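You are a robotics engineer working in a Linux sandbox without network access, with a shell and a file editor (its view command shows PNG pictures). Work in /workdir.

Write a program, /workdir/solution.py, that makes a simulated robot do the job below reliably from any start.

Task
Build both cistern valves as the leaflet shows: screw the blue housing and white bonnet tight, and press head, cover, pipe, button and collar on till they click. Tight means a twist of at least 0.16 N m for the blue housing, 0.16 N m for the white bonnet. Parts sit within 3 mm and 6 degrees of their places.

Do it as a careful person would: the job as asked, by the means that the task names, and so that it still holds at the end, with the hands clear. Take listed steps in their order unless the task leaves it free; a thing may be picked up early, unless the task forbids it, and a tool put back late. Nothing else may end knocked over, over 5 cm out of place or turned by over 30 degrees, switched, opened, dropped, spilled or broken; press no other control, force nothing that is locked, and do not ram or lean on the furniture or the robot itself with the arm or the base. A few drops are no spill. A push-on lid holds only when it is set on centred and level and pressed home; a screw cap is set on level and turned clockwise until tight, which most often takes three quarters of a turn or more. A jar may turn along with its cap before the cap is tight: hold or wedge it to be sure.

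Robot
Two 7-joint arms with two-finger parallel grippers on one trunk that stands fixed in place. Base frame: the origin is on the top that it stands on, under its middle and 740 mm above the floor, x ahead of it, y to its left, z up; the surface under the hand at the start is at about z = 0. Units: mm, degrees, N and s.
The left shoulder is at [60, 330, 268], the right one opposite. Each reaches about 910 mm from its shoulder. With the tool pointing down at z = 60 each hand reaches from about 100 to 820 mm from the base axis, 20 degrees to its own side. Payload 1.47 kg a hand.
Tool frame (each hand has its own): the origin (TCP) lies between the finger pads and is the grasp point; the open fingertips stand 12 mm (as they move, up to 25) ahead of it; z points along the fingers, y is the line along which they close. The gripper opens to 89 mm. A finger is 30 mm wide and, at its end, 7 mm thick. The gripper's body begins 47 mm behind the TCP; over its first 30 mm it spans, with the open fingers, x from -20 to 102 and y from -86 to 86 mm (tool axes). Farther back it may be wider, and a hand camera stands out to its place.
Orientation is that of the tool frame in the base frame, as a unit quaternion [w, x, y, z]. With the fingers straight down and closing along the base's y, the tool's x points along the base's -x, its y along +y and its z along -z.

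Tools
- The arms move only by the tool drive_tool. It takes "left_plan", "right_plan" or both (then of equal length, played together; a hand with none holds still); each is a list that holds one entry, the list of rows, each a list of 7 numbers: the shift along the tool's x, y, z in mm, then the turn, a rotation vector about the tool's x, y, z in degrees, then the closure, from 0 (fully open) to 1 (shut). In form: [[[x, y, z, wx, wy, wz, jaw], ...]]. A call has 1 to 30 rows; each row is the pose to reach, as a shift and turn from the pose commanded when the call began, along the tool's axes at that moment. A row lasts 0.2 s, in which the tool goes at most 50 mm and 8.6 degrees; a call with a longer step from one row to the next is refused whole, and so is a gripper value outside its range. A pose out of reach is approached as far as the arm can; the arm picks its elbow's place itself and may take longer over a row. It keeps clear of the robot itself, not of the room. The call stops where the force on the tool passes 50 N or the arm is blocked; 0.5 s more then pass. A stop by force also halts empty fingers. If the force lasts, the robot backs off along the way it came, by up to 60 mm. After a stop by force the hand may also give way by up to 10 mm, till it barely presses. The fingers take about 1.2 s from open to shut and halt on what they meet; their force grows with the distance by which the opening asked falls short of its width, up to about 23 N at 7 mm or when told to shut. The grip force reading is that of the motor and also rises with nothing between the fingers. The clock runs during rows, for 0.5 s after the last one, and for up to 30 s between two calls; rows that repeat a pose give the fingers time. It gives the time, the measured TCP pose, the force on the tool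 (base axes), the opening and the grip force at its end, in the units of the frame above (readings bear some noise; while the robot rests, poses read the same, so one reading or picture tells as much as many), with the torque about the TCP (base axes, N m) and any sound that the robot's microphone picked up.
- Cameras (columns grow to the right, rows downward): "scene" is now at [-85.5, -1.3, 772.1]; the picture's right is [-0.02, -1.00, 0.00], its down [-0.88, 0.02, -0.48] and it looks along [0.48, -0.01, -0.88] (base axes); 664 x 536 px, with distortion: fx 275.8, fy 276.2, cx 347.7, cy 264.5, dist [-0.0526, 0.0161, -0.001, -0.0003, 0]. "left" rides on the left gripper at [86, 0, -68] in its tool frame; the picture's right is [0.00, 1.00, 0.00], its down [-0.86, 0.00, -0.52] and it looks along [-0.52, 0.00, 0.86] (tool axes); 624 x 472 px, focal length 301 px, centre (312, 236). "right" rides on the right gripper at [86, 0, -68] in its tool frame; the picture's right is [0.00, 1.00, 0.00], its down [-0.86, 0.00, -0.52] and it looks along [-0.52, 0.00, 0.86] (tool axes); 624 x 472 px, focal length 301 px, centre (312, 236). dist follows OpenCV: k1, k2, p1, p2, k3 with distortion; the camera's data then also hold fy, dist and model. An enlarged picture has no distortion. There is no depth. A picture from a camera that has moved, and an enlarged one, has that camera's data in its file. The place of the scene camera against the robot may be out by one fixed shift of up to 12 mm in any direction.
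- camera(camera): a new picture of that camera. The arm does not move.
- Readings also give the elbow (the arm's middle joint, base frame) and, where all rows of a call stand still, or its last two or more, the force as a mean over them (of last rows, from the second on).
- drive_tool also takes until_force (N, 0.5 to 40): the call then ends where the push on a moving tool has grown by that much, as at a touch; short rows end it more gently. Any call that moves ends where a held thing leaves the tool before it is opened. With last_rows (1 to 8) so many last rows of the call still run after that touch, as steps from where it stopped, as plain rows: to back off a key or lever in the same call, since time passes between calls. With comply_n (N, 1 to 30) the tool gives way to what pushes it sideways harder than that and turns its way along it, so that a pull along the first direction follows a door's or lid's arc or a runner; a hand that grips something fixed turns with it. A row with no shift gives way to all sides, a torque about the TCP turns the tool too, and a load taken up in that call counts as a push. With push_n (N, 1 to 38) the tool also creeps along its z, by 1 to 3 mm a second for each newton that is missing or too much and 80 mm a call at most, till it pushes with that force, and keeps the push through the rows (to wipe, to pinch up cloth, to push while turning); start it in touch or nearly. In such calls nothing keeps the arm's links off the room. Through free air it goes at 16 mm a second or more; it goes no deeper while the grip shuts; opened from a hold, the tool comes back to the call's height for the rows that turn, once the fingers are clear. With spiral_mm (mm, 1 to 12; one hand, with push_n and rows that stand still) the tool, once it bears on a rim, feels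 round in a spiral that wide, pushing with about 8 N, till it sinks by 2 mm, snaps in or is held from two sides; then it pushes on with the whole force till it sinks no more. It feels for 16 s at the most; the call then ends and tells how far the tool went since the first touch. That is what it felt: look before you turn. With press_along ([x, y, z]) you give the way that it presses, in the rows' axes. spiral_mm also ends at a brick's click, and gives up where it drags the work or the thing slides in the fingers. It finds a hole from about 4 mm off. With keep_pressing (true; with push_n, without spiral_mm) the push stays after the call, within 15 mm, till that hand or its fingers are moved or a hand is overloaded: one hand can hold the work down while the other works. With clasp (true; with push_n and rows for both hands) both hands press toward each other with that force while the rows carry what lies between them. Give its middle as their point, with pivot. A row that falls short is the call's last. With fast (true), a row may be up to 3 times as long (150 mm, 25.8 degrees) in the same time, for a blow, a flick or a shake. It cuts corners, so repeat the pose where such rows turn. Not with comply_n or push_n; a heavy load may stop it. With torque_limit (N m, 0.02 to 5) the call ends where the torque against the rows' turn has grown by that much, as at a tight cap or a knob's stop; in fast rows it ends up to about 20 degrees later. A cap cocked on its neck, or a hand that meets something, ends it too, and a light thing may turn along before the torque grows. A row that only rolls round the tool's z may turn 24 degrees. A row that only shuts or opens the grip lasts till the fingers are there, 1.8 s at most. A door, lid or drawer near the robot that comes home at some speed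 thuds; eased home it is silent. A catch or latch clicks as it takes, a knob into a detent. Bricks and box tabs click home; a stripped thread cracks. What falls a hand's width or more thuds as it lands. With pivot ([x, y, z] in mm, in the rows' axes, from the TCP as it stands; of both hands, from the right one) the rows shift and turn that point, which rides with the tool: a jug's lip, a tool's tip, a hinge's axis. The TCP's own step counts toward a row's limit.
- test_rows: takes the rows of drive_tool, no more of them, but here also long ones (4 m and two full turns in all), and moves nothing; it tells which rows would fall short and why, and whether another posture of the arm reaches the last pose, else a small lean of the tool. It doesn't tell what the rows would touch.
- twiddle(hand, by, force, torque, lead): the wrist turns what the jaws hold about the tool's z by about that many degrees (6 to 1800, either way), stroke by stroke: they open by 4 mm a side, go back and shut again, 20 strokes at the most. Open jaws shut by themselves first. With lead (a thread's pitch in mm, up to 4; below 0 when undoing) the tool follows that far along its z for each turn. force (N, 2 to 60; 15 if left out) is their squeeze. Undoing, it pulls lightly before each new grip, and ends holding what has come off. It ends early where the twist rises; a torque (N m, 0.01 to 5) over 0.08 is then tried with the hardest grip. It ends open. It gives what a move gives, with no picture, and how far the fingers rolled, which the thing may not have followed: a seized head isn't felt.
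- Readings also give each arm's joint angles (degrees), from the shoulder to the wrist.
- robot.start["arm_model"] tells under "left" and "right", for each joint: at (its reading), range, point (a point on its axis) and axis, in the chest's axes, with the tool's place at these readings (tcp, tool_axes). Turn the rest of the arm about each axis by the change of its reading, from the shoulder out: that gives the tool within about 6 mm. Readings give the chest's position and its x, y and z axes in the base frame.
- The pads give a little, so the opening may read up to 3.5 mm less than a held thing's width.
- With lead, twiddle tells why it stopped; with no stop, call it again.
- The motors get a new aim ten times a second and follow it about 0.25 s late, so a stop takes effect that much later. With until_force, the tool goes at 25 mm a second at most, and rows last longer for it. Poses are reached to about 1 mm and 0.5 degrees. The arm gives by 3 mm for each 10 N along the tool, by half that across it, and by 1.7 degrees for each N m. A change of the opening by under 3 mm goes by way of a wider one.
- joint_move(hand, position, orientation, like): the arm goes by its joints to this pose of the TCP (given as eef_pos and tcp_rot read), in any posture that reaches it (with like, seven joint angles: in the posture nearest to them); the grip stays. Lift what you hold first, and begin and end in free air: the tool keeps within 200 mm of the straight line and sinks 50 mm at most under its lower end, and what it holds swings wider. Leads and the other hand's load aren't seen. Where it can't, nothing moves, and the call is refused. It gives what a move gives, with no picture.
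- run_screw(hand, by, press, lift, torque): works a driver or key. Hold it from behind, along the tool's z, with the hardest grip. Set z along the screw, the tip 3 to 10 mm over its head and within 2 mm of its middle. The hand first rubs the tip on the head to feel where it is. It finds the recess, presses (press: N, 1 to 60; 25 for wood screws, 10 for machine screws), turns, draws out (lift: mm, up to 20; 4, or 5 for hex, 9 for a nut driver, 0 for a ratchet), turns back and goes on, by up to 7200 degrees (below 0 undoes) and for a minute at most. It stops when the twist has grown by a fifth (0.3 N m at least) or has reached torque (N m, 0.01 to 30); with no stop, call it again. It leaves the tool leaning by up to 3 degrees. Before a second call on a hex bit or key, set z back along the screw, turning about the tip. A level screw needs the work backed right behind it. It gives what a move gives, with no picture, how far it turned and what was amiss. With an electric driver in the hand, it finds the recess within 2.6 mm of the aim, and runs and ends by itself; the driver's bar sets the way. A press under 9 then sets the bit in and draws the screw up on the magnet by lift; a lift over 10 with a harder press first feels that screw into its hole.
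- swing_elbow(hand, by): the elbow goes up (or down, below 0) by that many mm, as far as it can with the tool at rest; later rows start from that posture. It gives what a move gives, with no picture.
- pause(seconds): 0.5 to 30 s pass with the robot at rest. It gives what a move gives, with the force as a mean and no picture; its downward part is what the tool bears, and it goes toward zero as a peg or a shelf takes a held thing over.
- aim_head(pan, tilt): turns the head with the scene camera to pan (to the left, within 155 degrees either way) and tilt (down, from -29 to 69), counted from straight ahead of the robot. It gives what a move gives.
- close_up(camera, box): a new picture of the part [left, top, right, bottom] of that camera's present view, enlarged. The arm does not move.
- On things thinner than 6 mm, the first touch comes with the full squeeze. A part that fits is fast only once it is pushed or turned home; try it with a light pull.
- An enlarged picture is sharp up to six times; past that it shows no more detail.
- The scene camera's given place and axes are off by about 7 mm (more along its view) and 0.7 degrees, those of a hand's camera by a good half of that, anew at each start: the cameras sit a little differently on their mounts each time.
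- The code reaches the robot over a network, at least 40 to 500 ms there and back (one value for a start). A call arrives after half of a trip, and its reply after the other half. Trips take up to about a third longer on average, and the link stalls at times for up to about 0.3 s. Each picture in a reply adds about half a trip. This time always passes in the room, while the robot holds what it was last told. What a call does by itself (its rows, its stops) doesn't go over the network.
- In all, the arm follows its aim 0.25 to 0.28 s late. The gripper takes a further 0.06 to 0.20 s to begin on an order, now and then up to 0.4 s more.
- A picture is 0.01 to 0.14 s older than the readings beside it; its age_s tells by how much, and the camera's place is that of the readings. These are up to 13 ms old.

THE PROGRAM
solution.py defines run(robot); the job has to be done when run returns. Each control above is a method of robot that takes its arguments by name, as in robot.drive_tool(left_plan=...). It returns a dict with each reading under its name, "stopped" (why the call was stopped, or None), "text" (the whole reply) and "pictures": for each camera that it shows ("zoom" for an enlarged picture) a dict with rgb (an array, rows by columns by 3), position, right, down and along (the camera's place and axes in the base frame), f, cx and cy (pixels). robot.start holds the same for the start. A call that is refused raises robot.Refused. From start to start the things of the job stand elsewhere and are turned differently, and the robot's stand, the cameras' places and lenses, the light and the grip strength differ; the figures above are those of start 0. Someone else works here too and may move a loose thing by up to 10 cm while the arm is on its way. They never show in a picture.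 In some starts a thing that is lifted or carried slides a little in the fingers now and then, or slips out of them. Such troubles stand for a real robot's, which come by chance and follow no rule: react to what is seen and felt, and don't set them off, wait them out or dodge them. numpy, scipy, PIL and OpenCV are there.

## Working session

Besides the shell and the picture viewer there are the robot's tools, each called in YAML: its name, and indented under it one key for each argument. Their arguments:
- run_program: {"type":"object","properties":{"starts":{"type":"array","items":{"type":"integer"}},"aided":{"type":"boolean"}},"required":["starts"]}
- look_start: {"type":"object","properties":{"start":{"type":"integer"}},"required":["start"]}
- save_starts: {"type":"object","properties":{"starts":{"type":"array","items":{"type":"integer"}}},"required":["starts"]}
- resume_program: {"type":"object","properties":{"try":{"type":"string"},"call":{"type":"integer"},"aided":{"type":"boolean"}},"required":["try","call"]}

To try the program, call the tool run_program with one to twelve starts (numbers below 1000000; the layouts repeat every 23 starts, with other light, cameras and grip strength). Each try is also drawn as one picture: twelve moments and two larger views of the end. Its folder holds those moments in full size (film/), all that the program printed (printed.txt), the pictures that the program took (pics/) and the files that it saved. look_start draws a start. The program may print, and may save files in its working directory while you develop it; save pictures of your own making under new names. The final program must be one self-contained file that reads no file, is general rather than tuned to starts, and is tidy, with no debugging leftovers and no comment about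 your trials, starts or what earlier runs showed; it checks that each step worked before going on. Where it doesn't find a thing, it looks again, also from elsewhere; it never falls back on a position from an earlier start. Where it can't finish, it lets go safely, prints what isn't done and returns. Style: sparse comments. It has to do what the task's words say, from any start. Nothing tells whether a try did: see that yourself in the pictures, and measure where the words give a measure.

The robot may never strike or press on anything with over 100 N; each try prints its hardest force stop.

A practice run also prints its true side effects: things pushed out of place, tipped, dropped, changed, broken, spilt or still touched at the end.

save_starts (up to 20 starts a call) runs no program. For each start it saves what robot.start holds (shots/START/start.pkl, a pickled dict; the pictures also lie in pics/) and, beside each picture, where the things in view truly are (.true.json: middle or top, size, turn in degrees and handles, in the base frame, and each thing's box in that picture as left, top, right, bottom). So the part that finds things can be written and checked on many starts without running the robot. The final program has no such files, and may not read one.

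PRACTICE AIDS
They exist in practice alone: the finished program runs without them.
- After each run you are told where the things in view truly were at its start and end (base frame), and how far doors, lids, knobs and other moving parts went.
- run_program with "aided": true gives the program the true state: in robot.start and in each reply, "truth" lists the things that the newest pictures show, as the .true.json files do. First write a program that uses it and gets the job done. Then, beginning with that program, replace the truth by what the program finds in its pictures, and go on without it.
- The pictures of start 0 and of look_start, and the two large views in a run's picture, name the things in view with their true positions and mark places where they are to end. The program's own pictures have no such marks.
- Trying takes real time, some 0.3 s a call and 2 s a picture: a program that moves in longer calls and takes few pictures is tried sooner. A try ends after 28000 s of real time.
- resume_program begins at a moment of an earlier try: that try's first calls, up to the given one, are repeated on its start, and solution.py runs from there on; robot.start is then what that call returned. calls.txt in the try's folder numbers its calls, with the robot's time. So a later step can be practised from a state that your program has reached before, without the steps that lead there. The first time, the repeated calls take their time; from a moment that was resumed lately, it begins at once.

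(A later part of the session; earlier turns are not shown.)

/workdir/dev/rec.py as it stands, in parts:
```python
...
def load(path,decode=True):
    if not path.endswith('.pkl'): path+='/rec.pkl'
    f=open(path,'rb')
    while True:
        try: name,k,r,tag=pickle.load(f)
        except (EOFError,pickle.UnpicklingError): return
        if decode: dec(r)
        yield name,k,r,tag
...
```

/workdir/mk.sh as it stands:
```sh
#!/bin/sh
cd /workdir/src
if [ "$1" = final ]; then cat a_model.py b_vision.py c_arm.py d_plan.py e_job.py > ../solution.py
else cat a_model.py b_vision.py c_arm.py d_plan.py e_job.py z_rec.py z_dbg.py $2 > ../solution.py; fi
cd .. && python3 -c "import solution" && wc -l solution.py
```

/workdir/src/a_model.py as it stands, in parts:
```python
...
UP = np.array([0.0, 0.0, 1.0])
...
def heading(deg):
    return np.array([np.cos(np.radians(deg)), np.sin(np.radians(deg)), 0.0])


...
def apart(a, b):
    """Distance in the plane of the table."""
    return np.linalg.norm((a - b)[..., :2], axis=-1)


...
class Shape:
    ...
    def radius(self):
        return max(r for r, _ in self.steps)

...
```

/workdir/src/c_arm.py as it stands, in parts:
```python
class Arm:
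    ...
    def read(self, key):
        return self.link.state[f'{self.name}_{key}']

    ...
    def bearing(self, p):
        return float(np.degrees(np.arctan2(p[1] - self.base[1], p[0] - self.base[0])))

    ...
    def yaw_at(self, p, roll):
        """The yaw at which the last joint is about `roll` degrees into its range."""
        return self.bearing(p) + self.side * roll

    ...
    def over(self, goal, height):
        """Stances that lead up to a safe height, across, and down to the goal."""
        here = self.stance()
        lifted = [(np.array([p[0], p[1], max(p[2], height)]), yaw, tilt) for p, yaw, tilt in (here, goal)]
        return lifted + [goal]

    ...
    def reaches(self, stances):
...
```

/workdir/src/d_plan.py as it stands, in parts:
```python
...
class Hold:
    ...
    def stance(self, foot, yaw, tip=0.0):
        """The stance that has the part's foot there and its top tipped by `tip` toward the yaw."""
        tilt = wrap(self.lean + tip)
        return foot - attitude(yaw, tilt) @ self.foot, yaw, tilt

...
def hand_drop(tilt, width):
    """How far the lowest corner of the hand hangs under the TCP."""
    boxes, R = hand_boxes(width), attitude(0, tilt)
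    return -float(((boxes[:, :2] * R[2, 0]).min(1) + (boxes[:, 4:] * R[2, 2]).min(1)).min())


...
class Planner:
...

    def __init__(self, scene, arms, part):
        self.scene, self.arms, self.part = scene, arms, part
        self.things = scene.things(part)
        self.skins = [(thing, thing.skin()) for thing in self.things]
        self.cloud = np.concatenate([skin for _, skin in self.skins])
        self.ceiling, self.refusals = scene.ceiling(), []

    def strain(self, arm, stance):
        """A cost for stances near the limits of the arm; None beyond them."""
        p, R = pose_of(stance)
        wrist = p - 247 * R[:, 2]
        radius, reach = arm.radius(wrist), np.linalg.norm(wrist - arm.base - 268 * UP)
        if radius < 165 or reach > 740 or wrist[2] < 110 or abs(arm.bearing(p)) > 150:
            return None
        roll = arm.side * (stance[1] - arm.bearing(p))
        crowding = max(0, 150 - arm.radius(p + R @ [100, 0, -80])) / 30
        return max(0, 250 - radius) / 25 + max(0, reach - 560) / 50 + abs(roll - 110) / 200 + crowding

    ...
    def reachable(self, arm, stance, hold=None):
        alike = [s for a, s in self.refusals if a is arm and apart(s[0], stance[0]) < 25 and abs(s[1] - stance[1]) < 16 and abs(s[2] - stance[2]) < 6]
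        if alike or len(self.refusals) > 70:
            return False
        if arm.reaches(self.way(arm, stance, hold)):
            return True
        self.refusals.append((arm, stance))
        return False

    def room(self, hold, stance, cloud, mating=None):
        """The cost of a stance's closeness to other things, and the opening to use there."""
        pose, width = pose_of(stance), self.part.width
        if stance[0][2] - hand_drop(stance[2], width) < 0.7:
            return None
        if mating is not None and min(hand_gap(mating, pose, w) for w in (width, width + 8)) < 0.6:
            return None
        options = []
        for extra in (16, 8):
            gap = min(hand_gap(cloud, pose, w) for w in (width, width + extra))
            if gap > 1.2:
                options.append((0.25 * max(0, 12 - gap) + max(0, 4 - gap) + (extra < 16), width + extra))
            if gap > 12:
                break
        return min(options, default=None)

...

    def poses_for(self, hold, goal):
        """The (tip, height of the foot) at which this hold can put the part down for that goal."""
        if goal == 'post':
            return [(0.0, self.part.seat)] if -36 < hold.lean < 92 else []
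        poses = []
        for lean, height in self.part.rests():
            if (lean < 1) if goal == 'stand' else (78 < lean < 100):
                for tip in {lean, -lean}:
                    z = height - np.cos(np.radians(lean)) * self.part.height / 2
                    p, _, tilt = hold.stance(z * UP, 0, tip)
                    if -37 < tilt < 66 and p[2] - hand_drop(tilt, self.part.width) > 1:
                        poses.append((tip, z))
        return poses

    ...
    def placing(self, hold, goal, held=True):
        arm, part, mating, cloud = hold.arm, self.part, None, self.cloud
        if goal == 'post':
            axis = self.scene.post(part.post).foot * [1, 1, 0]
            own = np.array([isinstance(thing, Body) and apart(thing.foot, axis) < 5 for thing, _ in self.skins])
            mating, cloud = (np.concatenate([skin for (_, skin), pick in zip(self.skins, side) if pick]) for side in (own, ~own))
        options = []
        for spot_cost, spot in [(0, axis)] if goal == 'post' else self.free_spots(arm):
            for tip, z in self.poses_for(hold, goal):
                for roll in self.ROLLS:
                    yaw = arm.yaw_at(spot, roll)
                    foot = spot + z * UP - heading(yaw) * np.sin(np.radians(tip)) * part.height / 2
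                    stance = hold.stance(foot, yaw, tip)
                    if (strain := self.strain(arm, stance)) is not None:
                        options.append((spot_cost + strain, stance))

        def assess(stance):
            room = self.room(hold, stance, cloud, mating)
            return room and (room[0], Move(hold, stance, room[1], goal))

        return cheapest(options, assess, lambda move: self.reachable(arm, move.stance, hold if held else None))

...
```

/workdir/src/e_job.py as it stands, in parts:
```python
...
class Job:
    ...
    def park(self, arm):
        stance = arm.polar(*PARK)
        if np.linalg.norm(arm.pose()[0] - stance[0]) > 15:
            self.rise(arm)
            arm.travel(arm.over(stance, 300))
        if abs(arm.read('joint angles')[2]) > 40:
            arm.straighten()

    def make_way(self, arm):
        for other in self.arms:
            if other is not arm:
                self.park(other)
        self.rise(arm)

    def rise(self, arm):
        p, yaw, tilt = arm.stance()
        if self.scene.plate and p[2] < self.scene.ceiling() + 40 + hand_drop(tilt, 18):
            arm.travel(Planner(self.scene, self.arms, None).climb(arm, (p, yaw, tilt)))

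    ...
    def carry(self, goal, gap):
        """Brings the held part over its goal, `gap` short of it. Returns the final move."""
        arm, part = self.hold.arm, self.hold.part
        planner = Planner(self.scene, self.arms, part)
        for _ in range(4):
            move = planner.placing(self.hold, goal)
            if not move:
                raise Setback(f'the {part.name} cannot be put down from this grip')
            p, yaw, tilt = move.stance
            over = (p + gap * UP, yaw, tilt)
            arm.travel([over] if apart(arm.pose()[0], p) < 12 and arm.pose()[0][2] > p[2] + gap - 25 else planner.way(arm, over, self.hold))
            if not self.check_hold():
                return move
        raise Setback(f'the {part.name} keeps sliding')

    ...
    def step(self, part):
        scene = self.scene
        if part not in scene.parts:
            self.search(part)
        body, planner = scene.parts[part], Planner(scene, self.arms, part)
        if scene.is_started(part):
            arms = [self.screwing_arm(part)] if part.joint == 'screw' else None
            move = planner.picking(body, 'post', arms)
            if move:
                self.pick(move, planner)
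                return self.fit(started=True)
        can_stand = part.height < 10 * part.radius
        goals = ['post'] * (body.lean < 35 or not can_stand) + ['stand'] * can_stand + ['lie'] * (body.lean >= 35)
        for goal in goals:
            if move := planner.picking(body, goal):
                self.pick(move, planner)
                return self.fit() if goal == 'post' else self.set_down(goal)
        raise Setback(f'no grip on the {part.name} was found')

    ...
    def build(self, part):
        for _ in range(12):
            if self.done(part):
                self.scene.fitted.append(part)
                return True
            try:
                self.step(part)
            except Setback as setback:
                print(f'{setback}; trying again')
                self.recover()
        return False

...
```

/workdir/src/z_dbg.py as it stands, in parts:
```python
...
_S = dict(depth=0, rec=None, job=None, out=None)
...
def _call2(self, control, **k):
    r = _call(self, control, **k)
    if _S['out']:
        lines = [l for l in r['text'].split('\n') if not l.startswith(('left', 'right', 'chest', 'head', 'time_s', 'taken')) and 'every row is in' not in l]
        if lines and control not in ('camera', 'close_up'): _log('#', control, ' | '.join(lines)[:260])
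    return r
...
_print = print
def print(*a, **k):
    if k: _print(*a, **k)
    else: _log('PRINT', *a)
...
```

```bash
cd /workdir; cat src/z_rec.py src/z_dbg.py; cat dev/rec.py; cat dev/t4.py; ls runs/016_start3
```

```text
import pickle as _pickle, time as _time
class Recorder:
    def __init__(s, robot):
        s._r = robot; s.start = robot.start; s.Refused = robot.Refused; s.tag = ''; s.truth = {}; s.t0 = _time.time()
        s._f = open('rec.pkl', 'wb'); s._put('start', {}, robot.start); s.n = 0
    def _put(s, name, k, r):
        for t in r.get('truth') or []: s.truth[t['name']] = dict(t, when=r.get('time_s'))
        r = dict(r)
        if r.get('pictures'):
            r['pictures'] = {c: dict(p, rgb=cv2.imencode('.png', p['rgb'])[1].tobytes()) for c, p in r['pictures'].items()}
        _pickle.dump((name, k, r, s.tag), s._f); s._f.flush()
    def __getattr__(s, name):
        def f(**k):
            s.n += 1
            try: r = getattr(s._r, name)(**k)
            except s.Refused as e:
                s._put(name, k, {'refused': str(e)}); print('   [refused]', name, e); raise
            s._put(name, k, r); return r
        return f


def _fmt(x):
    if isinstance(x, Body): return f'<{x.shape.name} {x.foot.round(1).tolist()} lean {x.lean:.1f}>'
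    if isinstance(x, Hold): return f'<hold {x.arm.name} {x.foot.round(1).tolist()} {x.lean:.1f}>'
    if isinstance(x, Move): return f'<move {x.goal} {_fmt(x.hold)} {_fmt(x.stance)} open {x.opening}>'
    if isinstance(x, (Part, Arm)): return x.name
    if isinstance(x, np.ndarray): return str(x.round(1).tolist()) if x.size < 7 else 'arr'
    if isinstance(x, (float, np.floating)): return f'{x:.2f}'
    if isinstance(x, (tuple, list)): return '(' + ' '.join(_fmt(y) for y in x) + ')' if len(x) < 5 else f'[{len(x)}]'
    if isinstance(x, (View, Planner)): return '.'
    return str(x)
_TN = {'seal':'black flush seal','piston':'white piston','yellow':'yellow float','teal':'teal float','diaphragm':'red diaphragm','strainer':'brass strainer','housing':'blue housing','head':'grey valve head','button':'chrome push button','collar':'button collar','bonnet':'white bonnet','cover':'green cover','pipe':'purple refill pipe','spring':'button spring','rod':'orange push rod'}
_S = dict(depth=0, rec=None, job=None, out=None)
def _log(*a):
    if _S['out']: print(f"{_S['rec'].n:4d} {_S['job'].link.state['time_s']:6.1f}" + ' ' * _S['depth'], *a, file=_S['out'], flush=True)
def _truth(part):
    t = _S['rec'].truth.get(_TN[part.name.split()[0]])
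    return '' if not t else f" TRUE {t['centre'][:2]} z{t['foot_top_z']} tilt {t['tilt']}"
def _wrap(cls, name, before=False):
    f = getattr(cls, name)
    def g(self, *a, **k):
        if before: _log('>', name, *map(_fmt, a))
        _S['depth'] += 1; t = _time.time()
        try: r = f(self, *a, **k)
        except Setback as e:
            _S['depth'] -= 1; _log('!', name, e); raise
        _S['depth'] -= 1; extra = ''; job = _S['job']
        if name in ('confirm', 'track'):
            extra = ' ag' + _fmt(agreement(r or a[0], [a[1]], self.things(a[0].shape) if name == 'confirm' else [])) + _truth(a[0].shape); a = a[:1]
        if name in ('find', 'find_on_post'):
            b = self.parts.get(a[0]); extra = (_fmt(b) + ' ag' + _fmt(agreement(b, a[1], self.things(a[0]))) if b else '') + _truth(a[0])
        if name in ('press', 'lower', 'pick', 'tighten') and job.hold:
            arm = job.hold.arm; extra = f"{_fmt(job.hold.body())} F{arm.read('contact_force')} w{arm.width} g{arm.read('grip_force')}"
        if name == 'calibrate': extra = ' '.join(str(c.mount.round(2).tolist()) for c in self.cameras.values()) + _fmt(self.plate.middle) + _fmt(self.plate.yaw)
        if name in ('picking', 'placing'): extra = f'refusals {len(self.refusals)}'
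        if not before or extra or r is not None: _log('<' if before else '=', name, *([] if before else map(_fmt, a)), '->', _fmt(r), extra, f'({_time.time() - t:.0f}s)' if _time.time() - t > 3 else '')
        return r
    setattr(cls, name, g)
for _n in 'build search pick set_down fit tighten recover circle survey'.split(): _wrap(Job, _n, True)
for _n in 'press lower'.split(): _wrap(Job, _n)
for _n in 'find find_on_post confirm track calibrate find_fixture'.split(): _wrap(Scene, _n)
for _n in 'picking placing'.split(): _wrap(Planner, _n)
_wrap(Arm, 'straighten')
_call = Link.call
def _call2(self, control, **k):
    r = _call(self, control, **k)
    if _S['out']:
        lines = [l for l in r['text'].split('\n') if not l.startswith(('left', 'right', 'chest', 'head', 'time_s', 'taken')) and 'every row is in' not in l]
        if lines and control not in ('camera', 'close_up'): _log('#', control, ' | '.join(lines)[:260])
    return r
Link.call = _call2
_print = print
def print(*a, **k):
    if k: _print(*a, **k)
    else: _log('PRINT', *a)
def run(robot):
    rec = Recorder(robot); job = Job(rec); _S.update(rec=rec, job=job, out=open('log.txt', 'w'))
    try: job.run()
    except Exception:
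        import traceback; _log(traceback.format_exc()); _print('CRASH')
    _log('END', [p.name for p in PARTS if p not in job.scene.fitted], f'real {_time.time() - rec.t0:.0f}'); _print(len(job.scene.fitted), 'fitted')
import pickle,cv2,numpy as np,glob
def load(path,decode=True):
    if not path.endswith('.pkl'): path+='/rec.pkl'
    f=open(path,'rb')
    while True:
        try: name,k,r,tag=pickle.load(f)
        except (EOFError,pickle.UnpicklingError): return
        if decode: dec(r)
        yield name,k,r,tag
def dec(r):
    for p in (r.get('pictures') or {}).values():
        if isinstance(p['rgb'],bytes): p['rgb']=cv2.imdecode(np.frombuffer(p['rgb'],np.uint8),1)
    return r
TN={'seal':'black flush seal','piston':'white piston','yellow':'yellow float','teal':'teal float','diaphragm':'red diaphragm','strainer':'brass strainer','housing':'blue housing','head':'grey valve head','button':'chrome push button','collar':'button collar','bonnet':'white bonnet','cover':'green cover','pipe':'purple refill pipe','spring':'button spring','rod':'orange push rod'}
exec(open('/workdir/dev/t3.py').read().split("if __name__")[0])
for f in ('c_arm','d_plan','e_job'): exec(open(f'/workdir/src/{f}.py').read())
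exec(open('/workdir/src/z_dbg.py').read().split('_TN =')[0])
class Fake:
    Refused=KeyError
    def __init__(s,start): s.start=start
    def test_rows(s,**k): return {'text':'every row is in reach'}
for run in sys.argv[1:]:
    sc,S,Rg,truth=survey(run)
    p=PART['collar']; top=TopView(S,sc.things(p)); spots=top.blobs(p.colour,.7*p.height,p.radius,8); print([x[:2].tolist() for x in spots])
    for spot in spots[:3]:
        near = sorted((view for view in S if view.frames(spot)), key=lambda view: -view.scale(spot))[:6]
        b=Body(p,spot); sh,f=best_shift(b,near,sc.things(p),shift_grid(35,2,SHIFT[:2,:3])); print(spot+sh,f,agreement(b.moved(sh),near,sc.things(p)))
    link=Link(Fake(next(load(run))[2])); arms=[Arm(link,n) for n in SIDE]
    for p in PARTS:
        if p in sc.parts:
            t=time.time(); pl=Planner(sc,arms,p); m=pl.picking(sc.parts[p],'post'); print(p.name,_fmt(m),m and _fmt(pl.placing(m.hold,'post').stance),round(time.time()-t,1))
        sc.parts[p]=sc.home(p); sc.fitted.append(p)
calls.txt
film
film.png
log.txt
pics
printed.txt
rec.pkl
solution.py
```

```bash
cd /workdir; grep -E '^ *[0-9]+ +[0-9]+\.[0-9] ' runs/016_start3/log.txt | grep -v test_rows | awk '/build bonnet/{f=1} f' | cut -c1-230 | head -120
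```

```text
 320  431.2 > build bonnet 
 322  431.2   = placing <hold right [0.0, 0.0, 33.9] 0.0> post -> <move post <hold right [0.0, 0.0, 33.9] 0.0> ([194.6, 54.5, 166.9] -39.29 0.00) open 58> refusals 0 
 322  431.2  = picking <bonnet [396.5, 38.5, 0.0] lean 0.0> post -> <move post <hold right [0.0, 0.0, 33.9] 0.0> ([396.5, 38.5, 33.9] -62.40 0.00) open 58> refusals 0 
 322  431.2  > pick <move post <hold right [0.0, 0.0, 33.9] 0.0> ([396.5, 38.5, 33.9] -62.40 0.00) open 58> . 
 323  436.3   # drive_tool stops so far: 1
 325  436.3   = confirm <bonnet [396.5, 38.5, 0.0] lean 0.0> -> <bonnet [396.4, 38.2, 0.0] lean 0.0>  ag(0.88 0.88 1.00) TRUE [397.0, 39.0] z[0.0, 46.0] tilt 0 
 326  439.0   # drive_tool stops so far: 1
 327  440.2   # drive_tool stops so far: 1
 328  441.3   # drive_tool stops so far: 1
 329  443.6   # drive_tool stops so far: 1
 329  443.6  < pick -> None <bonnet [396.9, 38.4, 0.0] lean 0.2> F[-0.6, -0.1, 0.3] w41.7 g26.0 (14s)
 329  443.6  > fit 
 330  443.6   = placing <hold right [0.4, -0.0, 34.6] -0.0> post -> <move post <hold right [0.4, -0.0, 34.6] -0.0> ([194.9, 54.3, 167.6] -39.29 -0.04) open 58> refusals 0 
 331  447.5   # drive_tool stops so far: 1
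 332  447.5   = track <bonnet [192.9, 52.9, 174.5] lean 0.1> -> None  ag(0.69 0.64 1.00) TRUE [193.0, 53.0] z[174.0, 221.0] tilt 0 
 333  449.7   # drive_tool stops so far: 1
 334  451.5    # drive_tool stops so far: 1 | stopped in row 5 (right hand): the force on the tool changed by as much as was asked; the commanded pose now lies on the row's line, as far along as the tool got
 335  455.9     # drive_tool the right tool went since the first touch: [-0.1, -0.6, -10.3] | stops so far: 1 | stopped in row 1 (right hand): it sank and bears again, or is held from two sides; the commanded pose is now the measu
 335  455.9    = press 7 -> None <bonnet [195.6, 54.4, 142.1] lean 0.5> F[-0.3, 0.1, 0.0] w41.7 g25.6 (7s)
 335  455.9   = lower 142.00 -> True <bonnet [195.6, 54.4, 142.1] lean 0.5> F[-0.3, 0.1, 0.0] w41.7 g25.6 (10s)
 335  455.9   > tighten 
 336  498.8    # twiddle stops so far: 1 | fingers rolled: 720.0 | strokes: 5
 337  537.2    # twiddle stops so far: 1 | fingers rolled: 323.0 | strokes: 5 | stopped: the twist at the wrist rose to the torque asked for
 337  537.2   < tighten -> None <bonnet [194.7, 55.0, 133.1] lean 1.0> F[0.1, -0.9, 0.3] w61.4 g0.1 (81s)
 338  538.3   # drive_tool stops so far: 1
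 339  539.6   # drive_tool stops so far: 1
 340  539.6   = find_on_post bonnet (.) -> True <bonnet [193.8, 54.1, 132.0] lean 0.0> ag(0.87 0.47 1.00) TRUE [195.0, 55.0] z[133.0, 179.0] tilt 0 
 340  539.6 < build -> True  (119s)
 340  539.6 > build housing 
 411  539.6  = picking <housing [7.6, 170.3, 0.0] lean 0.0> post -> None refusals 71 (110s)
 482  539.6  = picking <housing [7.6, 170.3, 0.0] lean 0.0> stand -> None refusals 71 (142s)
 482  539.6  PRINT no grip on the housing was found; trying again
 482  539.6  > recover 
 483  686.5   # drive_tool stops so far: 1
 554  686.5  = picking <housing [7.6, 170.3, 0.0] lean 0.0> post -> None refusals 71 (115s)
 625  686.5  = picking <housing [7.6, 170.3, 0.0] lean 0.0> stand -> None refusals 71 (125s)
 625  686.5  PRINT no grip on the housing was found; trying again
 625  686.5  > recover 
 626  834.2   # drive_tool stops so far: 1
 697  834.2  = picking <housing [7.6, 170.3, 0.0] lean 0.0> post -> None refusals 71 (110s)
 768  834.2  = picking <housing [7.6, 170.3, 0.0] lean 0.0> stand -> None refusals 71 (119s)
 768  834.2  PRINT no grip on the housing was found; trying again
 768  834.2  > recover 
 769  980.8   # drive_tool stops so far: 1
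 840  980.8  = picking <housing [7.6, 170.3, 0.0] lean 0.0> post -> None refusals 71 (111s)
 911  980.8  = picking <housing [7.6, 170.3, 0.0] lean 0.0> stand -> None refusals 71 (132s)
 911  980.8  PRINT no grip on the housing was found; trying again
 911  980.8  > recover 
 912 1126.4   # drive_tool stops so far: 1
 983 1126.4  = picking <housing [7.6, 170.3, 0.0] lean 0.0> post -> None refusals 71 (146s)
1054 1126.4  = picking <housing [7.6, 170.3, 0.0] lean 0.0> stand -> None refusals 71 (159s)
1054 1126.4  PRINT no grip on the housing was found; trying again
1054 1126.4  > recover 
1055 1275.4   # drive_tool stops so far: 1
1126 1275.4  = picking <housing [7.6, 170.3, 0.0] lean 0.0> post -> None refusals 71 (157s)
1197 1275.4  = picking <housing [7.6, 170.3, 0.0] lean 0.0> stand -> None refusals 71 (153s)
1197 1275.4  PRINT no grip on the housing was found; trying again
1197 1275.4  > recover 
1198 1424.6   # drive_tool stops so far: 1
1269 1424.6  = picking <housing [7.6, 170.3, 0.0] lean 0.0> post -> None refusals 71 (166s)
1340 1424.6  = picking <housing [7.6, 170.3, 0.0] lean 0.0> stand -> None refusals 71 (212s)
1340 1424.6  PRINT no grip on the housing was found; trying again
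1340 1424.6  > recover 
1341 1574.4   # drive_tool stops so far: 1
1412 1574.4  = picking <housing [7.6, 170.3, 0.0] lean 0.0> post -> None refusals 71 (180s)
1483 1574.4  = picking <housing [7.6, 170.3, 0.0] lean 0.0> stand -> None refusals 71 (216s)
1483 1574.4  PRINT no grip on the housing was found; trying again
1483 1574.4  > recover 
1484 1722.6   # drive_tool stops so far: 1
1555 1722.6  = picking <housing [7.6, 170.3, 0.0] lean 0.0> post -> None refusals 71 (135s)
1626 1722.6  = picking <housing [7.6, 170.3, 0.0] lean 0.0> stand -> None refusals 71 (113s)
1626 1722.6  PRINT no grip on the housing was found; trying again
1626 1722.6  > recover 
1627 1867.3   # drive_tool stops so far: 1
1698 1867.3  = picking <housing [7.6, 170.3, 0.0] lean 0.0> post -> None refusals 71 (111s)
1769 1867.3  = picking <housing [7.6, 170.3, 0.0] lean 0.0> stand -> None refusals 71 (122s)
1769 1867.3  PRINT no grip on the housing was found; trying again
1769 1867.3  > recover 
1770 2012.7   # drive_tool stops so far: 1
1841 2012.7  = picking <housing [7.6, 170.3, 0.0] lean 0.0> post -> None refusals 71 (108s)
1912 2012.7  = picking <housing [7.6, 170.3, 0.0] lean 0.0> stand -> None refusals 71 (118s)
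1912 2012.7  PRINT no grip on the housing was found; trying again
1912 2012.7  > recover 
1913 2156.8   # drive_tool stops so far: 1
1984 2156.8  = picking <housing [7.6, 170.3, 0.0] lean 0.0> post -> None refusals 71 (110s)
2055 2156.8  = picking <housing [7.6, 170.3, 0.0] lean 0.0> stand -> None refusals 71 (116s)
2055 2156.8  PRINT no grip on the housing was found; trying again
2055 2156.8  > recover 
2056 2302.7   # drive_tool stops so far: 1
2056 2302.7 < build -> False  (3492s)
2057 2303.8 # drive_tool stops so far: 1
2058 2309.4 # drive_tool stops so far: 1
2058 2309.4 PRINT Not done: housing, cover, head, pipe, rod, spring, button, collar
2058 2309.4 END ['housing', 'cover', 'head', 'pipe', 'rod', 'spring', 'button', 'collar'] real 4068
```

```bash
cd /workdir; python3 - <<'E'
import sys; sys.path.insert(0,'dev')
from rec import *
import collections,re
c=collections.Counter(); ex={}
i=0
for name,k,r,tag in load('runs/016_start3',False):
    if name=='test_rows':
        t=r.get('text',r.get('refused'))
        key=list(k)[0]+' '+re.sub(r'[\d.]+','N',t)[:330]
        c[key]+=1; ex.setdefault(key,(i,t))
    i+=1
for k,n in c.most_common(14): print(n,ex[k][0],k[:10],ex[k][1][:700].replace('\n',' | ')); print()
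E
```

```text
336 343 right_plan right hand would fall short: row 4, 5, 6, 7, 8, 9 (row 4: the arm would meet the other arm; short by 47.0 mm and 24.0 degrees; another posture of the arm reaches the last pose)

266 49 right_plan right hand would fall short: row 1, 2, 3, 4, 5 (row 1: the arm would meet the other arm; short by 8.0 mm and 22.0 degrees; another posture of the arm reaches the last pose)

142 341 right_plan right hand would fall short: row 4, 5, 6, 7, 8, 9, 10 (row 4: the arm would meet the other arm; short by 30.0 mm and 19.0 degrees; another posture of the arm reaches the last pose)

120 342 right_plan right hand would fall short: row 4, 5, 6, 7, 8, 9, 10, 11 (row 4: the arm would meet the other arm; short by 19.0 mm and 13.0 degrees; another posture of the arm reaches the last pose)

120 346 right_plan right hand would fall short: row 4, 5, 6, 7, 8, 9, 10, 11, 12, 13 (row 4: the arm would meet the other arm; short by 6.0 mm and 5.0 degrees; another posture of the arm reaches the last pose)

120 375 right_plan right hand would fall short: row 4, 5, 6, 7, 8 (row 4: the arm would meet the other arm; short by 34.0 mm and 2.0 degrees; no clear posture reaches the last pose from here; it does with the tool turned by [15.0, 0.0, -2.0] degrees about the base axes)

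96 344 right_plan right hand would fall short: row 4, 5, 6, 7, 8, 9, 10, 11, 12 (row 4: the arm would meet the other arm; short by 12.0 mm and 10.0 degrees; another posture of the arm reaches the last pose)

73 263 right_plan right hand would fall short: row 23, 24, 25, 26, 27, 28 (row 23: the arm would meet the other arm; short by 27.0 mm and 5.0 degrees; no clear posture reaches the last pose from here; it does with the tool turned by [14.0, 2.0, 4.0] degrees about the base axes)

72 361 right_plan right hand would fall short: row 4, 5, 6, 7, 8, 9, 10, 11 (row 4: the arm would meet the other arm; short by 15.0 mm and 11.0 degrees; no clear posture reaches the last pose from here; it does with the tool turned by [9.0, 12.0, -2.0] degrees about the base axes)

48 356 right_plan right hand would fall short: row 4, 5, 6, 7, 8, 9, 10 (row 4: the arm would meet the other arm; short by 26.0 mm and 16.0 degrees; no clear posture reaches the last pose from here; it does with the tool turned by [4.0, 15.0, 0.0] degrees about the base axes)

48 366 right_plan right hand would fall short: row 4, 5, 6, 7, 8, 9, 10, 11, 12 (row 4: the arm would meet the other arm; short by 8.0 mm and 6.0 degrees; no clear posture reaches the last pose from here; it does with the tool turned by [13.0, 6.0, -3.0] degrees about the base axes)

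47 307 right_plan right hand would fall short: row 3, 4, 5 (row 3: the arm would meet the other arm; short by 8.0 mm and 15.0 degrees; another posture of the arm reaches the last pose)

31 3 left_plan  every row is in reach

27 253 right_plan right hand would fall short: row 17, 18, 19, 20, 21 (row 17: the arm would meet the other arm; short by 9.0 mm and 0.0 degrees; no clear posture reaches the last pose from here; it does with the tool turned by [10.0, -28.0, -4.0] degrees about the base axes)
```

```bash
cd /workdir; cat > src/x_probe.py <<'E'


def run(robot):
    job = Job(robot); L, R = job.arms
    for a in job.arms: job.park(a)
    _print(L.read('joint angles'), L.read('elbow'))
    for b in (-130, -90, -50, -15):
        for r in (160, 200, 240, 280):
            out = []
            for z in (40, 200):
                for roll in (25, 70, 120, 180, 240, 300):
                    p = L.base + r * heading(b) + z * UP
                    way = R.over((p, R.yaw_at(p, roll), 0), 260)
                    out.append('Y' if R.reaches(way) else '.')
                out.append(' ')
            _print(b, r, ''.join(out))
E
./mk.sh dev x_probe.py
```

```text
1574 solution.py
```

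run_program:
  starts: [3]
  aided: true

```text
start 3: the program ran to its end; ended at 88 s after 196 calls; force stops 0; side effects: none; picture: runs/017_start3/film.png
truly, at the start (base frame, mm): black flush seal middle [213.0, 555.0, 5.0], turned 55.0 degrees; white piston middle [354.0, 360.0, 44.0], turned -174.0 degrees; yellow float middle [228.0, 300.0, 15.0], turned -45.0 degrees; orange push rod middle [320.0, 28.0, 59.0], turned -90.0 degrees; button spring middle [175.0, -94.0, 11.0], turned 80.0 degrees; teal float middle [25.0, -136.0, 23.0], turned -55.0 degrees; brass strainer middle [294.0, -241.0, 17.0], turned -67.0 degrees; red diaphragm middle [372.0, 167.0, 5.0], turned 169.0 degrees; blue housing middle [8.0, 171.0, 59.0], turned 160.0 degrees; grey valve head middle [108.0, 189.0, 15.0], turned -62.0 degrees; button collar middle [313.0, 545.0, 21.0], turned 109.0 degrees; white bonnet middle [397.0, 39.0, 23.0], turned 22.0 degrees; green cover middle [264.0, -146.0, 9.0], turned 168.0 degrees; purple refill pipe middle [96.0, -62.0, 30.0], turned -81.0 degrees; leaflet middle [570.0, 52.0, 133.0], turned -92.0 degrees
truly, at the end (base frame, mm): black flush seal middle [213.0, 555.0, 5.0], turned 55.0 degrees; white piston middle [354.0, 360.0, 44.0], turned -174.0 degrees; yellow float middle [228.0, 300.0, 15.0], turned -45.0 degrees; orange push rod middle [320.0, 28.0, 59.0], turned -90.0 degrees; button spring middle [175.0, -94.0, 11.0], turned 80.0 degrees; teal float middle [25.0, -136.0, 23.0], turned -55.0 degrees; brass strainer middle [294.0, -241.0, 17.0], turned -67.0 degrees; red diaphragm middle [372.0, 167.0, 5.0], turned 169.0 degrees; blue housing middle [8.0, 171.0, 59.0], turned 160.0 degrees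; grey valve head middle [108.0, 189.0, 15.0], turned -62.0 degrees; button collar middle [313.0, 545.0, 21.0], turned 109.0 degrees; white bonnet middle [397.0, 39.0, 23.0], turned 22.0 degrees; green cover middle [264.0, -146.0, 9.0], turned 168.0 degrees; purple refill pipe middle [96.0, -62.0, 30.0], turned -81.0 degrees
[-17.8, -21.8, -25.9, 117.9, -9.7, 81.9, -50.7] [-10.3, 333.7, 557.9]
-130 160 ...... ...... 
-130 200 ...... ...... 
-130 240 ...... ...... 
-130 280 ...... ...... 
-90 160 ...... ...... 
-90 200 ...... ...... 
-90 240 .Y..Y. YYY.YY 
-90 280 Y...Y. Y.YYYY 
-50 160 ...... ...... 
-50 200 .Y..YY .Y..YY 
-50 240 YYYYYY YYYYYY 
-50 280 YYYYYY YYYYYY 
-15 160 Y...YY Y.Y.YY 
-15 200 YYYYYY YYYYYY 
-15 240 YYYYYY YYYYYY 
-15 280 YYYYYY YYYYYY
```

```bash
cd /workdir; python3 - <<'E'
import re
p='src/d_plan.py'; s=open(p).read()
s=s.replace("""    def __init__(self, scene, arms, part):
        self.scene, self.arms, self.part = scene, arms, part
""","""    def __init__(self, scene, arms, part=None, clear_for=None):
        self.scene, self.arms, self.part, self.clear_for = scene, arms, part, clear_for
""")
s=s.replace("""        if radius < 165 or reach > 740 or wrist[2] < 110 or abs(arm.bearing(p)) > 150:
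            return None
        roll = arm.side * (stance[1] - arm.bearing(p))
        crowding = max(0, 150 - arm.radius(p + R @ [100, 0, -80])) / 30
""","""        neighbour = min(other.radius(wrist) for other in self.arms if other is not arm)
        if radius < 165 or reach > 740 or wrist[2] < 110 or abs(arm.bearing(p)) > 150 or neighbour < 165:
            return None
        roll = arm.side * (stance[1] - arm.bearing(p))
        crowding = max(0, 150 - arm.radius(p + R @ [100, 0, -80])) / 30 + max(0, 270 - neighbour) / 15
""")
s=s.replace("""        alike = [s for a, s in self.refusals if a is arm and apart(s[0], stance[0]) < 25 and abs(s[1] - stance[1]) < 16 and abs(s[2] - stance[2]) < 6]
        if alike or len(self.refusals) > 70:
            return False
        if arm""","""        refused = [s for a, s in self.refusals if a is arm]
        if len(refused) > 30 or any(apart(p, stance[0]) < 25 and abs(yaw - stance[1]) < 16 and abs(tilt - stance[2]) < 6 for p, yaw, tilt in refused):
            return False
        self.clear_for(arm)
        if arm""")
s=s.replace("def room(self, hold, stance, cloud, mating=None):","def room(self, hold, stance, cloud, mating=None, slack=0.0):")
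s=s.replace("hand_drop(stance[2], width) < 0.7:","hand_drop(stance[2], width) < 0.7 - slack:")
s=s.replace("for w in (width, width + 8)) < 0.6:","for w in (width, width + 8)) < 0.6 - slack:")
s=s.replace("            if gap > 1.2:","            if gap > 1.2 - slack / 2:")
s=s.replace("room = self.room(hold, stance, cloud, mating)","room = self.room(hold, stance, cloud, mating, 2.5 * held)")
s=s.replace("def poses_for(self, hold, goal):","def poses_for(self, hold, goal, slack=0.0):")
s=s.replace("if -37 < tilt < 66 and p[2] - hand_drop(tilt, self.part.width) > 1:","if -37 - slack < tilt < 66 + slack and p[2] - hand_drop(tilt, self.part.width) > 1 - slack:")
s=s.replace("for tip, z in self.poses_for(hold, goal):","for tip, z in self.poses_for(hold, goal, 2.5 * held):")
open(p,'w').write(s)
p='src/e_job.py'; s=open(p).read()
s=s.replace("""    def make_way(self, arm):
        for other in self.arms:
            if other is not arm:
                self.park(other)
        self.rise(arm)
""","""    def clear_for(self, arm):
        for other in self.arms:
            if other is not arm:
                self.park(other)

    def make_way(self, arm):
        self.clear_for(arm)
        self.rise(arm)

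    def planner(self, part=None):
        return Planner(self.scene, self.arms, part, self.clear_for)
""")
s=s.replace("Planner(self.scene, self.arms, None).climb","self.planner().climb")
s=s.replace("""        for other in self.arms:
            if other is not arm:
                self.park(other)
        rise =""","""        self.clear_for(arm)
        rise =""")
s=s.replace("planner = Planner(self.scene, self.arms, part)\n        for _","planner = self.planner(part)\n        for _")
s=s.replace("scene.parts[part], Planner(scene, self.arms, part)","scene.parts[part], self.planner(part)")
s=s.replace("for _ in range(12):\n            if self.done","for _ in range(6):\n            if self.done")
open(p,'w').write(s)
p='src/z_dbg.py'; s=open(p).read()
s=s.replace("('left', 'right', 'chest', 'head', 'time_s', 'taken')","('left_', 'right_', 'chest', 'head', 'time_s', 'taken', 'stops so far')")
open(p,'w').write(s)
E
./mk.sh; grep -n "Planner(" src/*.py
```

```text
1564 solution.py
src/e_job.py:139:        return Planner(self.scene, self.arms, part, self.clear_for)
```

```bash
cd /workdir; python3 - <<'E'
p='src/z_dbg.py'; s=open(p).read()
s=s.replace("def _call2(self, control, **k):\n","def _call2(self, control, **k):\n    if _S['out'] and _time.time() - _S['rec'].t0 > 2400: raise SystemError('dev time cap')\n")
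open(p,'w').write(s)
E
./mk.sh; df -h /workdir | tail -1; du -sh runs
```

```text
1565 solution.py
/dev/vda        252G  2.5G   79G   3% /
987M	runs
```

run_program:
  starts: [0,1,2,3,8,12]
  aided: true

```text
start 0: the program ran to its end; ended at 737 s after 402 calls; force stops 0; side effects: none; picture: runs/018_start0/film.png
truly, at the start (base frame, mm): black flush seal middle [287.0, 101.0, 5.0], turned -165.0 degrees; white piston middle [448.0, 224.0, 44.0], turned 44.0 degrees; yellow float middle [362.0, 196.0, 15.0], turned 129.0 degrees; orange push rod middle [420.0, -122.0, 59.0], turned -90.0 degrees; button spring middle [388.0, 100.0, 11.0], turned 39.0 degrees; teal float middle [237.0, -253.0, 23.0], turned -106.0 degrees; brass strainer middle [195.0, 62.0, 17.0], turned -61.0 degrees; red diaphragm middle [186.0, -55.0, 5.0], turned 80.0 degrees; blue housing middle [190.0, 275.0, 59.0], turned 133.0 degrees; grey valve head middle [470.0, 79.0, 15.0], turned -44.0 degrees; chrome push button middle [180.0, 152.0, 9.0], turned 107.0 degrees; button collar middle [397.0, 336.0, 21.0], turned 152.0 degrees; white bonnet middle [464.0, -300.0, 23.0], turned 153.0 degrees; green cover middle [371.0, -44.0, 9.0], turned 176.0 degrees; purple refill pipe middle [484.0, -124.0, 30.0], turned 32.0 degrees; leaflet middle [668.0, -140.0, 133.0], turned -97.0 degrees
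truly, at the end (base frame, mm): teal float middle [294.0, -95.0, 83.0], turned -22.0 degrees; blue housing middle [295.0, 10.0, 89.0], turned 53.0 degrees; grey valve head middle [295.0, 10.0, 155.0], turned -58.0 degrees; chrome push button middle [295.0, 10.0, 202.0], turned 90.0 degrees; button collar middle [295.0, 10.0, 181.0], turned 98.0 degrees; white bonnet middle [295.0, -95.0, 156.0], turned -166.0 degrees; green cover middle [295.0, -95.0, 178.0], turned 46.0 degrees; purple refill pipe middle [295.0, -150.0, 60.0], turned -77.0 degrees
15 fitted

start 1: the program ran to its end; ended at 786 s after 522 calls; force stops 0; side effects: none; picture: runs/018_start1/film.png
truly, at the start (base frame, mm): black flush seal middle [389.0, 238.0, 5.0], turned 178.0 degrees; white piston middle [402.0, 491.0, 44.0], turned 34.0 degrees; orange push rod middle [420.0, 128.0, 59.0], turned -90.0 degrees; button spring middle [520.0, 60.0, 11.0], turned -82.0 degrees; teal float middle [501.0, 233.0, 23.0], turned -58.0 degrees; brass strainer middle [203.0, 170.0, 17.0], turned 152.0 degrees; red diaphragm middle [104.0, -74.0, 5.0], turned -14.0 degrees; blue housing middle [410.0, 394.0, 59.0], turned 150.0 degrees; grey valve head middle [168.0, 255.0, 15.0], turned -50.0 degrees; chrome push button middle [291.0, 603.0, 9.0], turned -129.0 degrees; button collar middle [303.0, 484.0, 21.0], turned 89.0 degrees; white bonnet middle [301.0, -24.0, 23.0], turned 44.0 degrees; green cover middle [461.0, -26.0, 9.0], turned 104.0 degrees; purple refill pipe middle [318.0, -111.0, 30.0], turned 112.0 degrees; leaflet middle [675.0, 247.0, 133.0], turned -86.0 degrees
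truly, at the end (base frame, mm): black flush seal middle [294.0, 260.0, 51.0], turned 136.0 degrees; white piston middle [402.0, 491.0, 44.0], turned 34.0 degrees; yellow float middle [71.0, 452.0, 15.0], turned 123.0 degrees; orange push rod middle [420.0, 128.0, 59.0], turned -90.0 degrees; button spring middle [520.0, 60.0, 11.0], turned -82.0 degrees; teal float middle [294.0, 155.0, 83.0], turned -83.0 degrees; brass strainer middle [289.0, 132.0, 122.0], turned 178.0 degrees; red diaphragm middle [104.0, -74.0, 5.0], turned -14.0 degrees; blue housing middle [410.0, 394.0, 59.0], turned 150.0 degrees; grey valve head middle [168.0, 255.0, 15.0], turned -50.0 degrees; chrome push button middle [291.0, 603.0, 9.0], turned -129.0 degrees; button collar middle [303.0, 484.0, 21.0], turned 89.0 degrees; white bonnet middle [301.0, -24.0, 23.0], turned 44.0 degrees; green cover middle [461.0, -26.0, 9.0], turned 104.0 degrees; purple refill pipe middle [318.0, -111.0, 30.0], turned 112.0 degrees
2 fitted

start 2: the program ran to its end; ended at 742 s after 405 calls; force stops 0; side effects: none; picture: runs/018_start2/film.png
truly, at the start (base frame, mm): black flush seal middle [157.0, -79.0, 5.0], turned -101.0 degrees; white piston middle [308.0, 449.0, 44.0], turned 145.0 degrees; yellow float middle [203.0, 21.0, 15.0], turned 162.0 degrees; orange push rod middle [420.0, -72.0, 59.0], turned -90.0 degrees; button spring middle [475.0, 312.0, 11.0], turned 137.0 degrees; teal float middle [53.0, -144.0, 23.0], turned 26.0 degrees; brass strainer middle [237.0, -211.0, 17.0], turned 161.0 degrees; red diaphragm middle [360.0, 159.0, 5.0], turned 125.0 degrees; blue housing middle [433.0, 36.0, 59.0], turned 137.0 degrees; grey valve head middle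 [351.0, 297.0, 15.0], turned -81.0 degrees; chrome push button middle [594.0, 246.0, 9.0], turned -60.0 degrees; button collar middle [123.0, 192.0, 21.0], turned 129.0 degrees; white bonnet middle [465.0, -261.0, 23.0], turned -70.0 degrees; green cover middle [315.0, -165.0, 9.0], turned 108.0 degrees; purple refill pipe middle [514.0, -20.0, 30.0], turned -177.0 degrees; leaflet middle [654.0, -55.0, 133.0], turned -87.0 degrees
truly, at the end (base frame, mm): teal float middle [294.0, -45.0, 83.0], turned 75.0 degrees; blue housing middle [295.0, 60.0, 89.0], turned 74.0 degrees; grey valve head middle [295.0, 60.0, 155.0], turned -124.0 degrees; chrome push button middle [295.0, 60.0, 202.0], turned -70.0 degrees; button collar middle [295.0, 60.0, 181.0], turned 86.0 degrees; white bonnet middle [295.0, -45.0, 156.0], turned -20.0 degrees; green cover middle [295.0, -45.0, 178.0], turned 92.0 degrees; purple refill pipe middle [295.0, -100.0, 60.0], turned -21.0 degrees
15 fitted

start 3: the program ran to its end; ended at 903 s after 479 calls; force stops 0; side effects: none; picture: runs/018_start3/film.png
truly, at the start (base frame, mm): black flush seal middle [213.0, 555.0, 5.0], turned 55.0 degrees; white piston middle [354.0, 360.0, 44.0], turned -174.0 degrees; yellow float middle [228.0, 300.0, 15.0], turned -45.0 degrees; orange push rod middle [320.0, 28.0, 59.0], turned -90.0 degrees; button spring middle [175.0, -94.0, 11.0], turned 80.0 degrees; teal float middle [25.0, -136.0, 23.0], turned -55.0 degrees; brass strainer middle [294.0, -241.0, 17.0], turned -67.0 degrees; red diaphragm middle [372.0, 167.0, 5.0], turned 169.0 degrees; blue housing middle [8.0, 171.0, 59.0], turned 160.0 degrees; grey valve head middle [108.0, 189.0,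 15.0], turned -62.0 degrees; button collar middle [313.0, 545.0, 21.0], turned 109.0 degrees; white bonnet middle [397.0, 39.0, 23.0], turned 22.0 degrees; green cover middle [264.0, -146.0, 9.0], turned 168.0 degrees; purple refill pipe middle [96.0, -62.0, 30.0], turned -81.0 degrees; leaflet middle [570.0, 52.0, 133.0], turned -92.0 degrees
truly, at the end (base frame, mm): white piston middle [195.0, 159.0, 99.0], turned -169.0 degrees; orange push rod middle [320.0, 28.0, 59.0], turned -90.0 degrees; button spring middle [175.0, -94.0, 11.0], turned 80.0 degrees; teal float middle [195.0, 55.0, 83.0], turned 169.0 degrees; blue housing middle [195.0, 160.0, 98.0], turned 148.0 degrees; grey valve head middle [108.0, 189.0, 15.0], turned -62.0 degrees; chrome push button middle [154.0, 382.0, 9.0], turned -87.0 degrees; button collar middle [313.0, 545.0, 21.0], turned 109.0 degrees; white bonnet middle [195.0, 55.0, 156.0], turned 47.0 degrees; green cover middle [264.0, -146.0, 9.0], turned 168.0 degrees; purple refill pipe middle [96.0, -62.0, 30.0], turned -81.0 degrees
7 fitted

start 8: the program ran to its end; ended at 788 s after 406 calls; force stops 0; side effects: none; picture: runs/018_start8/film.png
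truly, at the start (base frame, mm): black flush seal middle [217.0, 135.0, 5.0], turned -8.0 degrees; white piston middle [436.0, 135.0, 44.0], turned 45.0 degrees; yellow float middle [166.0, -64.0, 15.0], turned -95.0 degrees; orange push rod middle [370.0, -222.0, 59.0], turned -90.0 degrees; button spring middle [341.0, -359.0, 11.0], turned -140.0 degrees; teal float middle [91.0, -200.0, 23.0], turned 151.0 degrees; brass strainer middle [361.0, -62.0, 17.0], turned 156.0 degrees; red diaphragm middle [315.0, -418.0, 5.0], turned -167.0 degrees; blue housing middle [187.0, 270.0, 59.0], turned -99.0 degrees; grey valve head middle [396.0, 278.0, 15.0], turned 27.0 degrees; chrome push button middle [112.0, 161.0, 9.0], turned -41.0 degrees; button collar middle [207.0, 38.0, 21.0], turned 144.0 degrees; white bonnet middle [450.0, -137.0, 23.0], turned 179.0 degrees; green cover middle [378.0, -497.0, 9.0], turned 135.0 degrees; purple refill pipe middle [459.0, -218.0, 30.0], turned -28.0 degrees; leaflet middle [629.0, -98.0, 133.0], turned -92.0 degrees
truly, at the end (base frame, mm): orange push rod middle [370.0, -222.0, 59.0], turned -90.0 degrees; button spring middle [341.0, -359.0, 11.0], turned -140.0 degrees; teal float middle [244.0, -195.0, 83.0], turned 169.0 degrees; blue housing middle [245.0, -90.0, 89.0], turned 109.0 degrees; grey valve head middle [245.0, -90.0, 155.0], turned -42.0 degrees; chrome push button middle [112.0, 161.0, 9.0], turned -41.0 degrees; button collar middle [207.0, 38.0, 21.0], turned 144.0 degrees; white bonnet middle [245.0, -195.0, 156.0], turned -170.0 degrees; green cover middle [245.0, -195.0, 178.0], turned -160.0 degrees; purple refill pipe middle [459.0, -218.0, 30.0], turned -28.0 degrees
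9 fitted

start 12: the program ran to its end; ended at 891 s after 395 calls; force stops 0; side effects: none; picture: runs/018_start12/film.png
truly, at the start (base frame, mm): black flush seal middle [204.0, 330.0, 5.0], turned 105.0 degrees; white piston middle [382.0, 50.0, 44.0], turned 169.0 degrees; yellow float middle [76.0, 195.0, 15.0], turned -49.0 degrees; orange push rod middle [420.0, -22.0, 59.0], turned -90.0 degrees; button spring middle [291.0, 212.0, 11.0], turned -43.0 degrees; teal float middle [191.0, -297.0, 23.0], turned 79.0 degrees; brass strainer middle [272.0, -100.0, 17.0], turned -96.0 degrees; red diaphragm middle [440.0, 49.0, 5.0], turned -178.0 degrees; blue housing middle [403.0, 193.0, 59.0], turned -60.0 degrees; grey valve head middle [335.0, 327.0, 15.0], turned 74.0 degrees; chrome push button middle [416.0, 323.0, 9.0], turned 151.0 degrees; button collar middle [239.0, 478.0, 21.0], turned 52.0 degrees; white bonnet middle [410.0, -205.0, 23.0], turned 83.0 degrees; green cover middle [321.0, -129.0, 9.0], turned -122.0 degrees; purple refill pipe middle [160.0, -36.0, 30.0], turned -16.0 degrees
truly, at the end (base frame, mm): teal float middle [296.0, 4.0, 83.0], turned 179.0 degrees; blue housing middle [295.0, 110.0, 89.0], turned -78.0 degrees; grey valve head middle [295.0, 110.0, 155.0], turned 59.0 degrees; chrome push button middle [294.0, 109.0, 203.0], turned 109.0 degrees; button collar middle [295.0, 110.0, 181.0], turned -31.0 degrees; white bonnet middle [295.0, 5.0, 156.0], turned 122.0 degrees; green cover middle [295.0, 5.0, 178.0], turned -114.0 degrees; purple refill pipe middle [295.0, -50.0, 60.0], turned -177.0 degrees
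15 fitted
```

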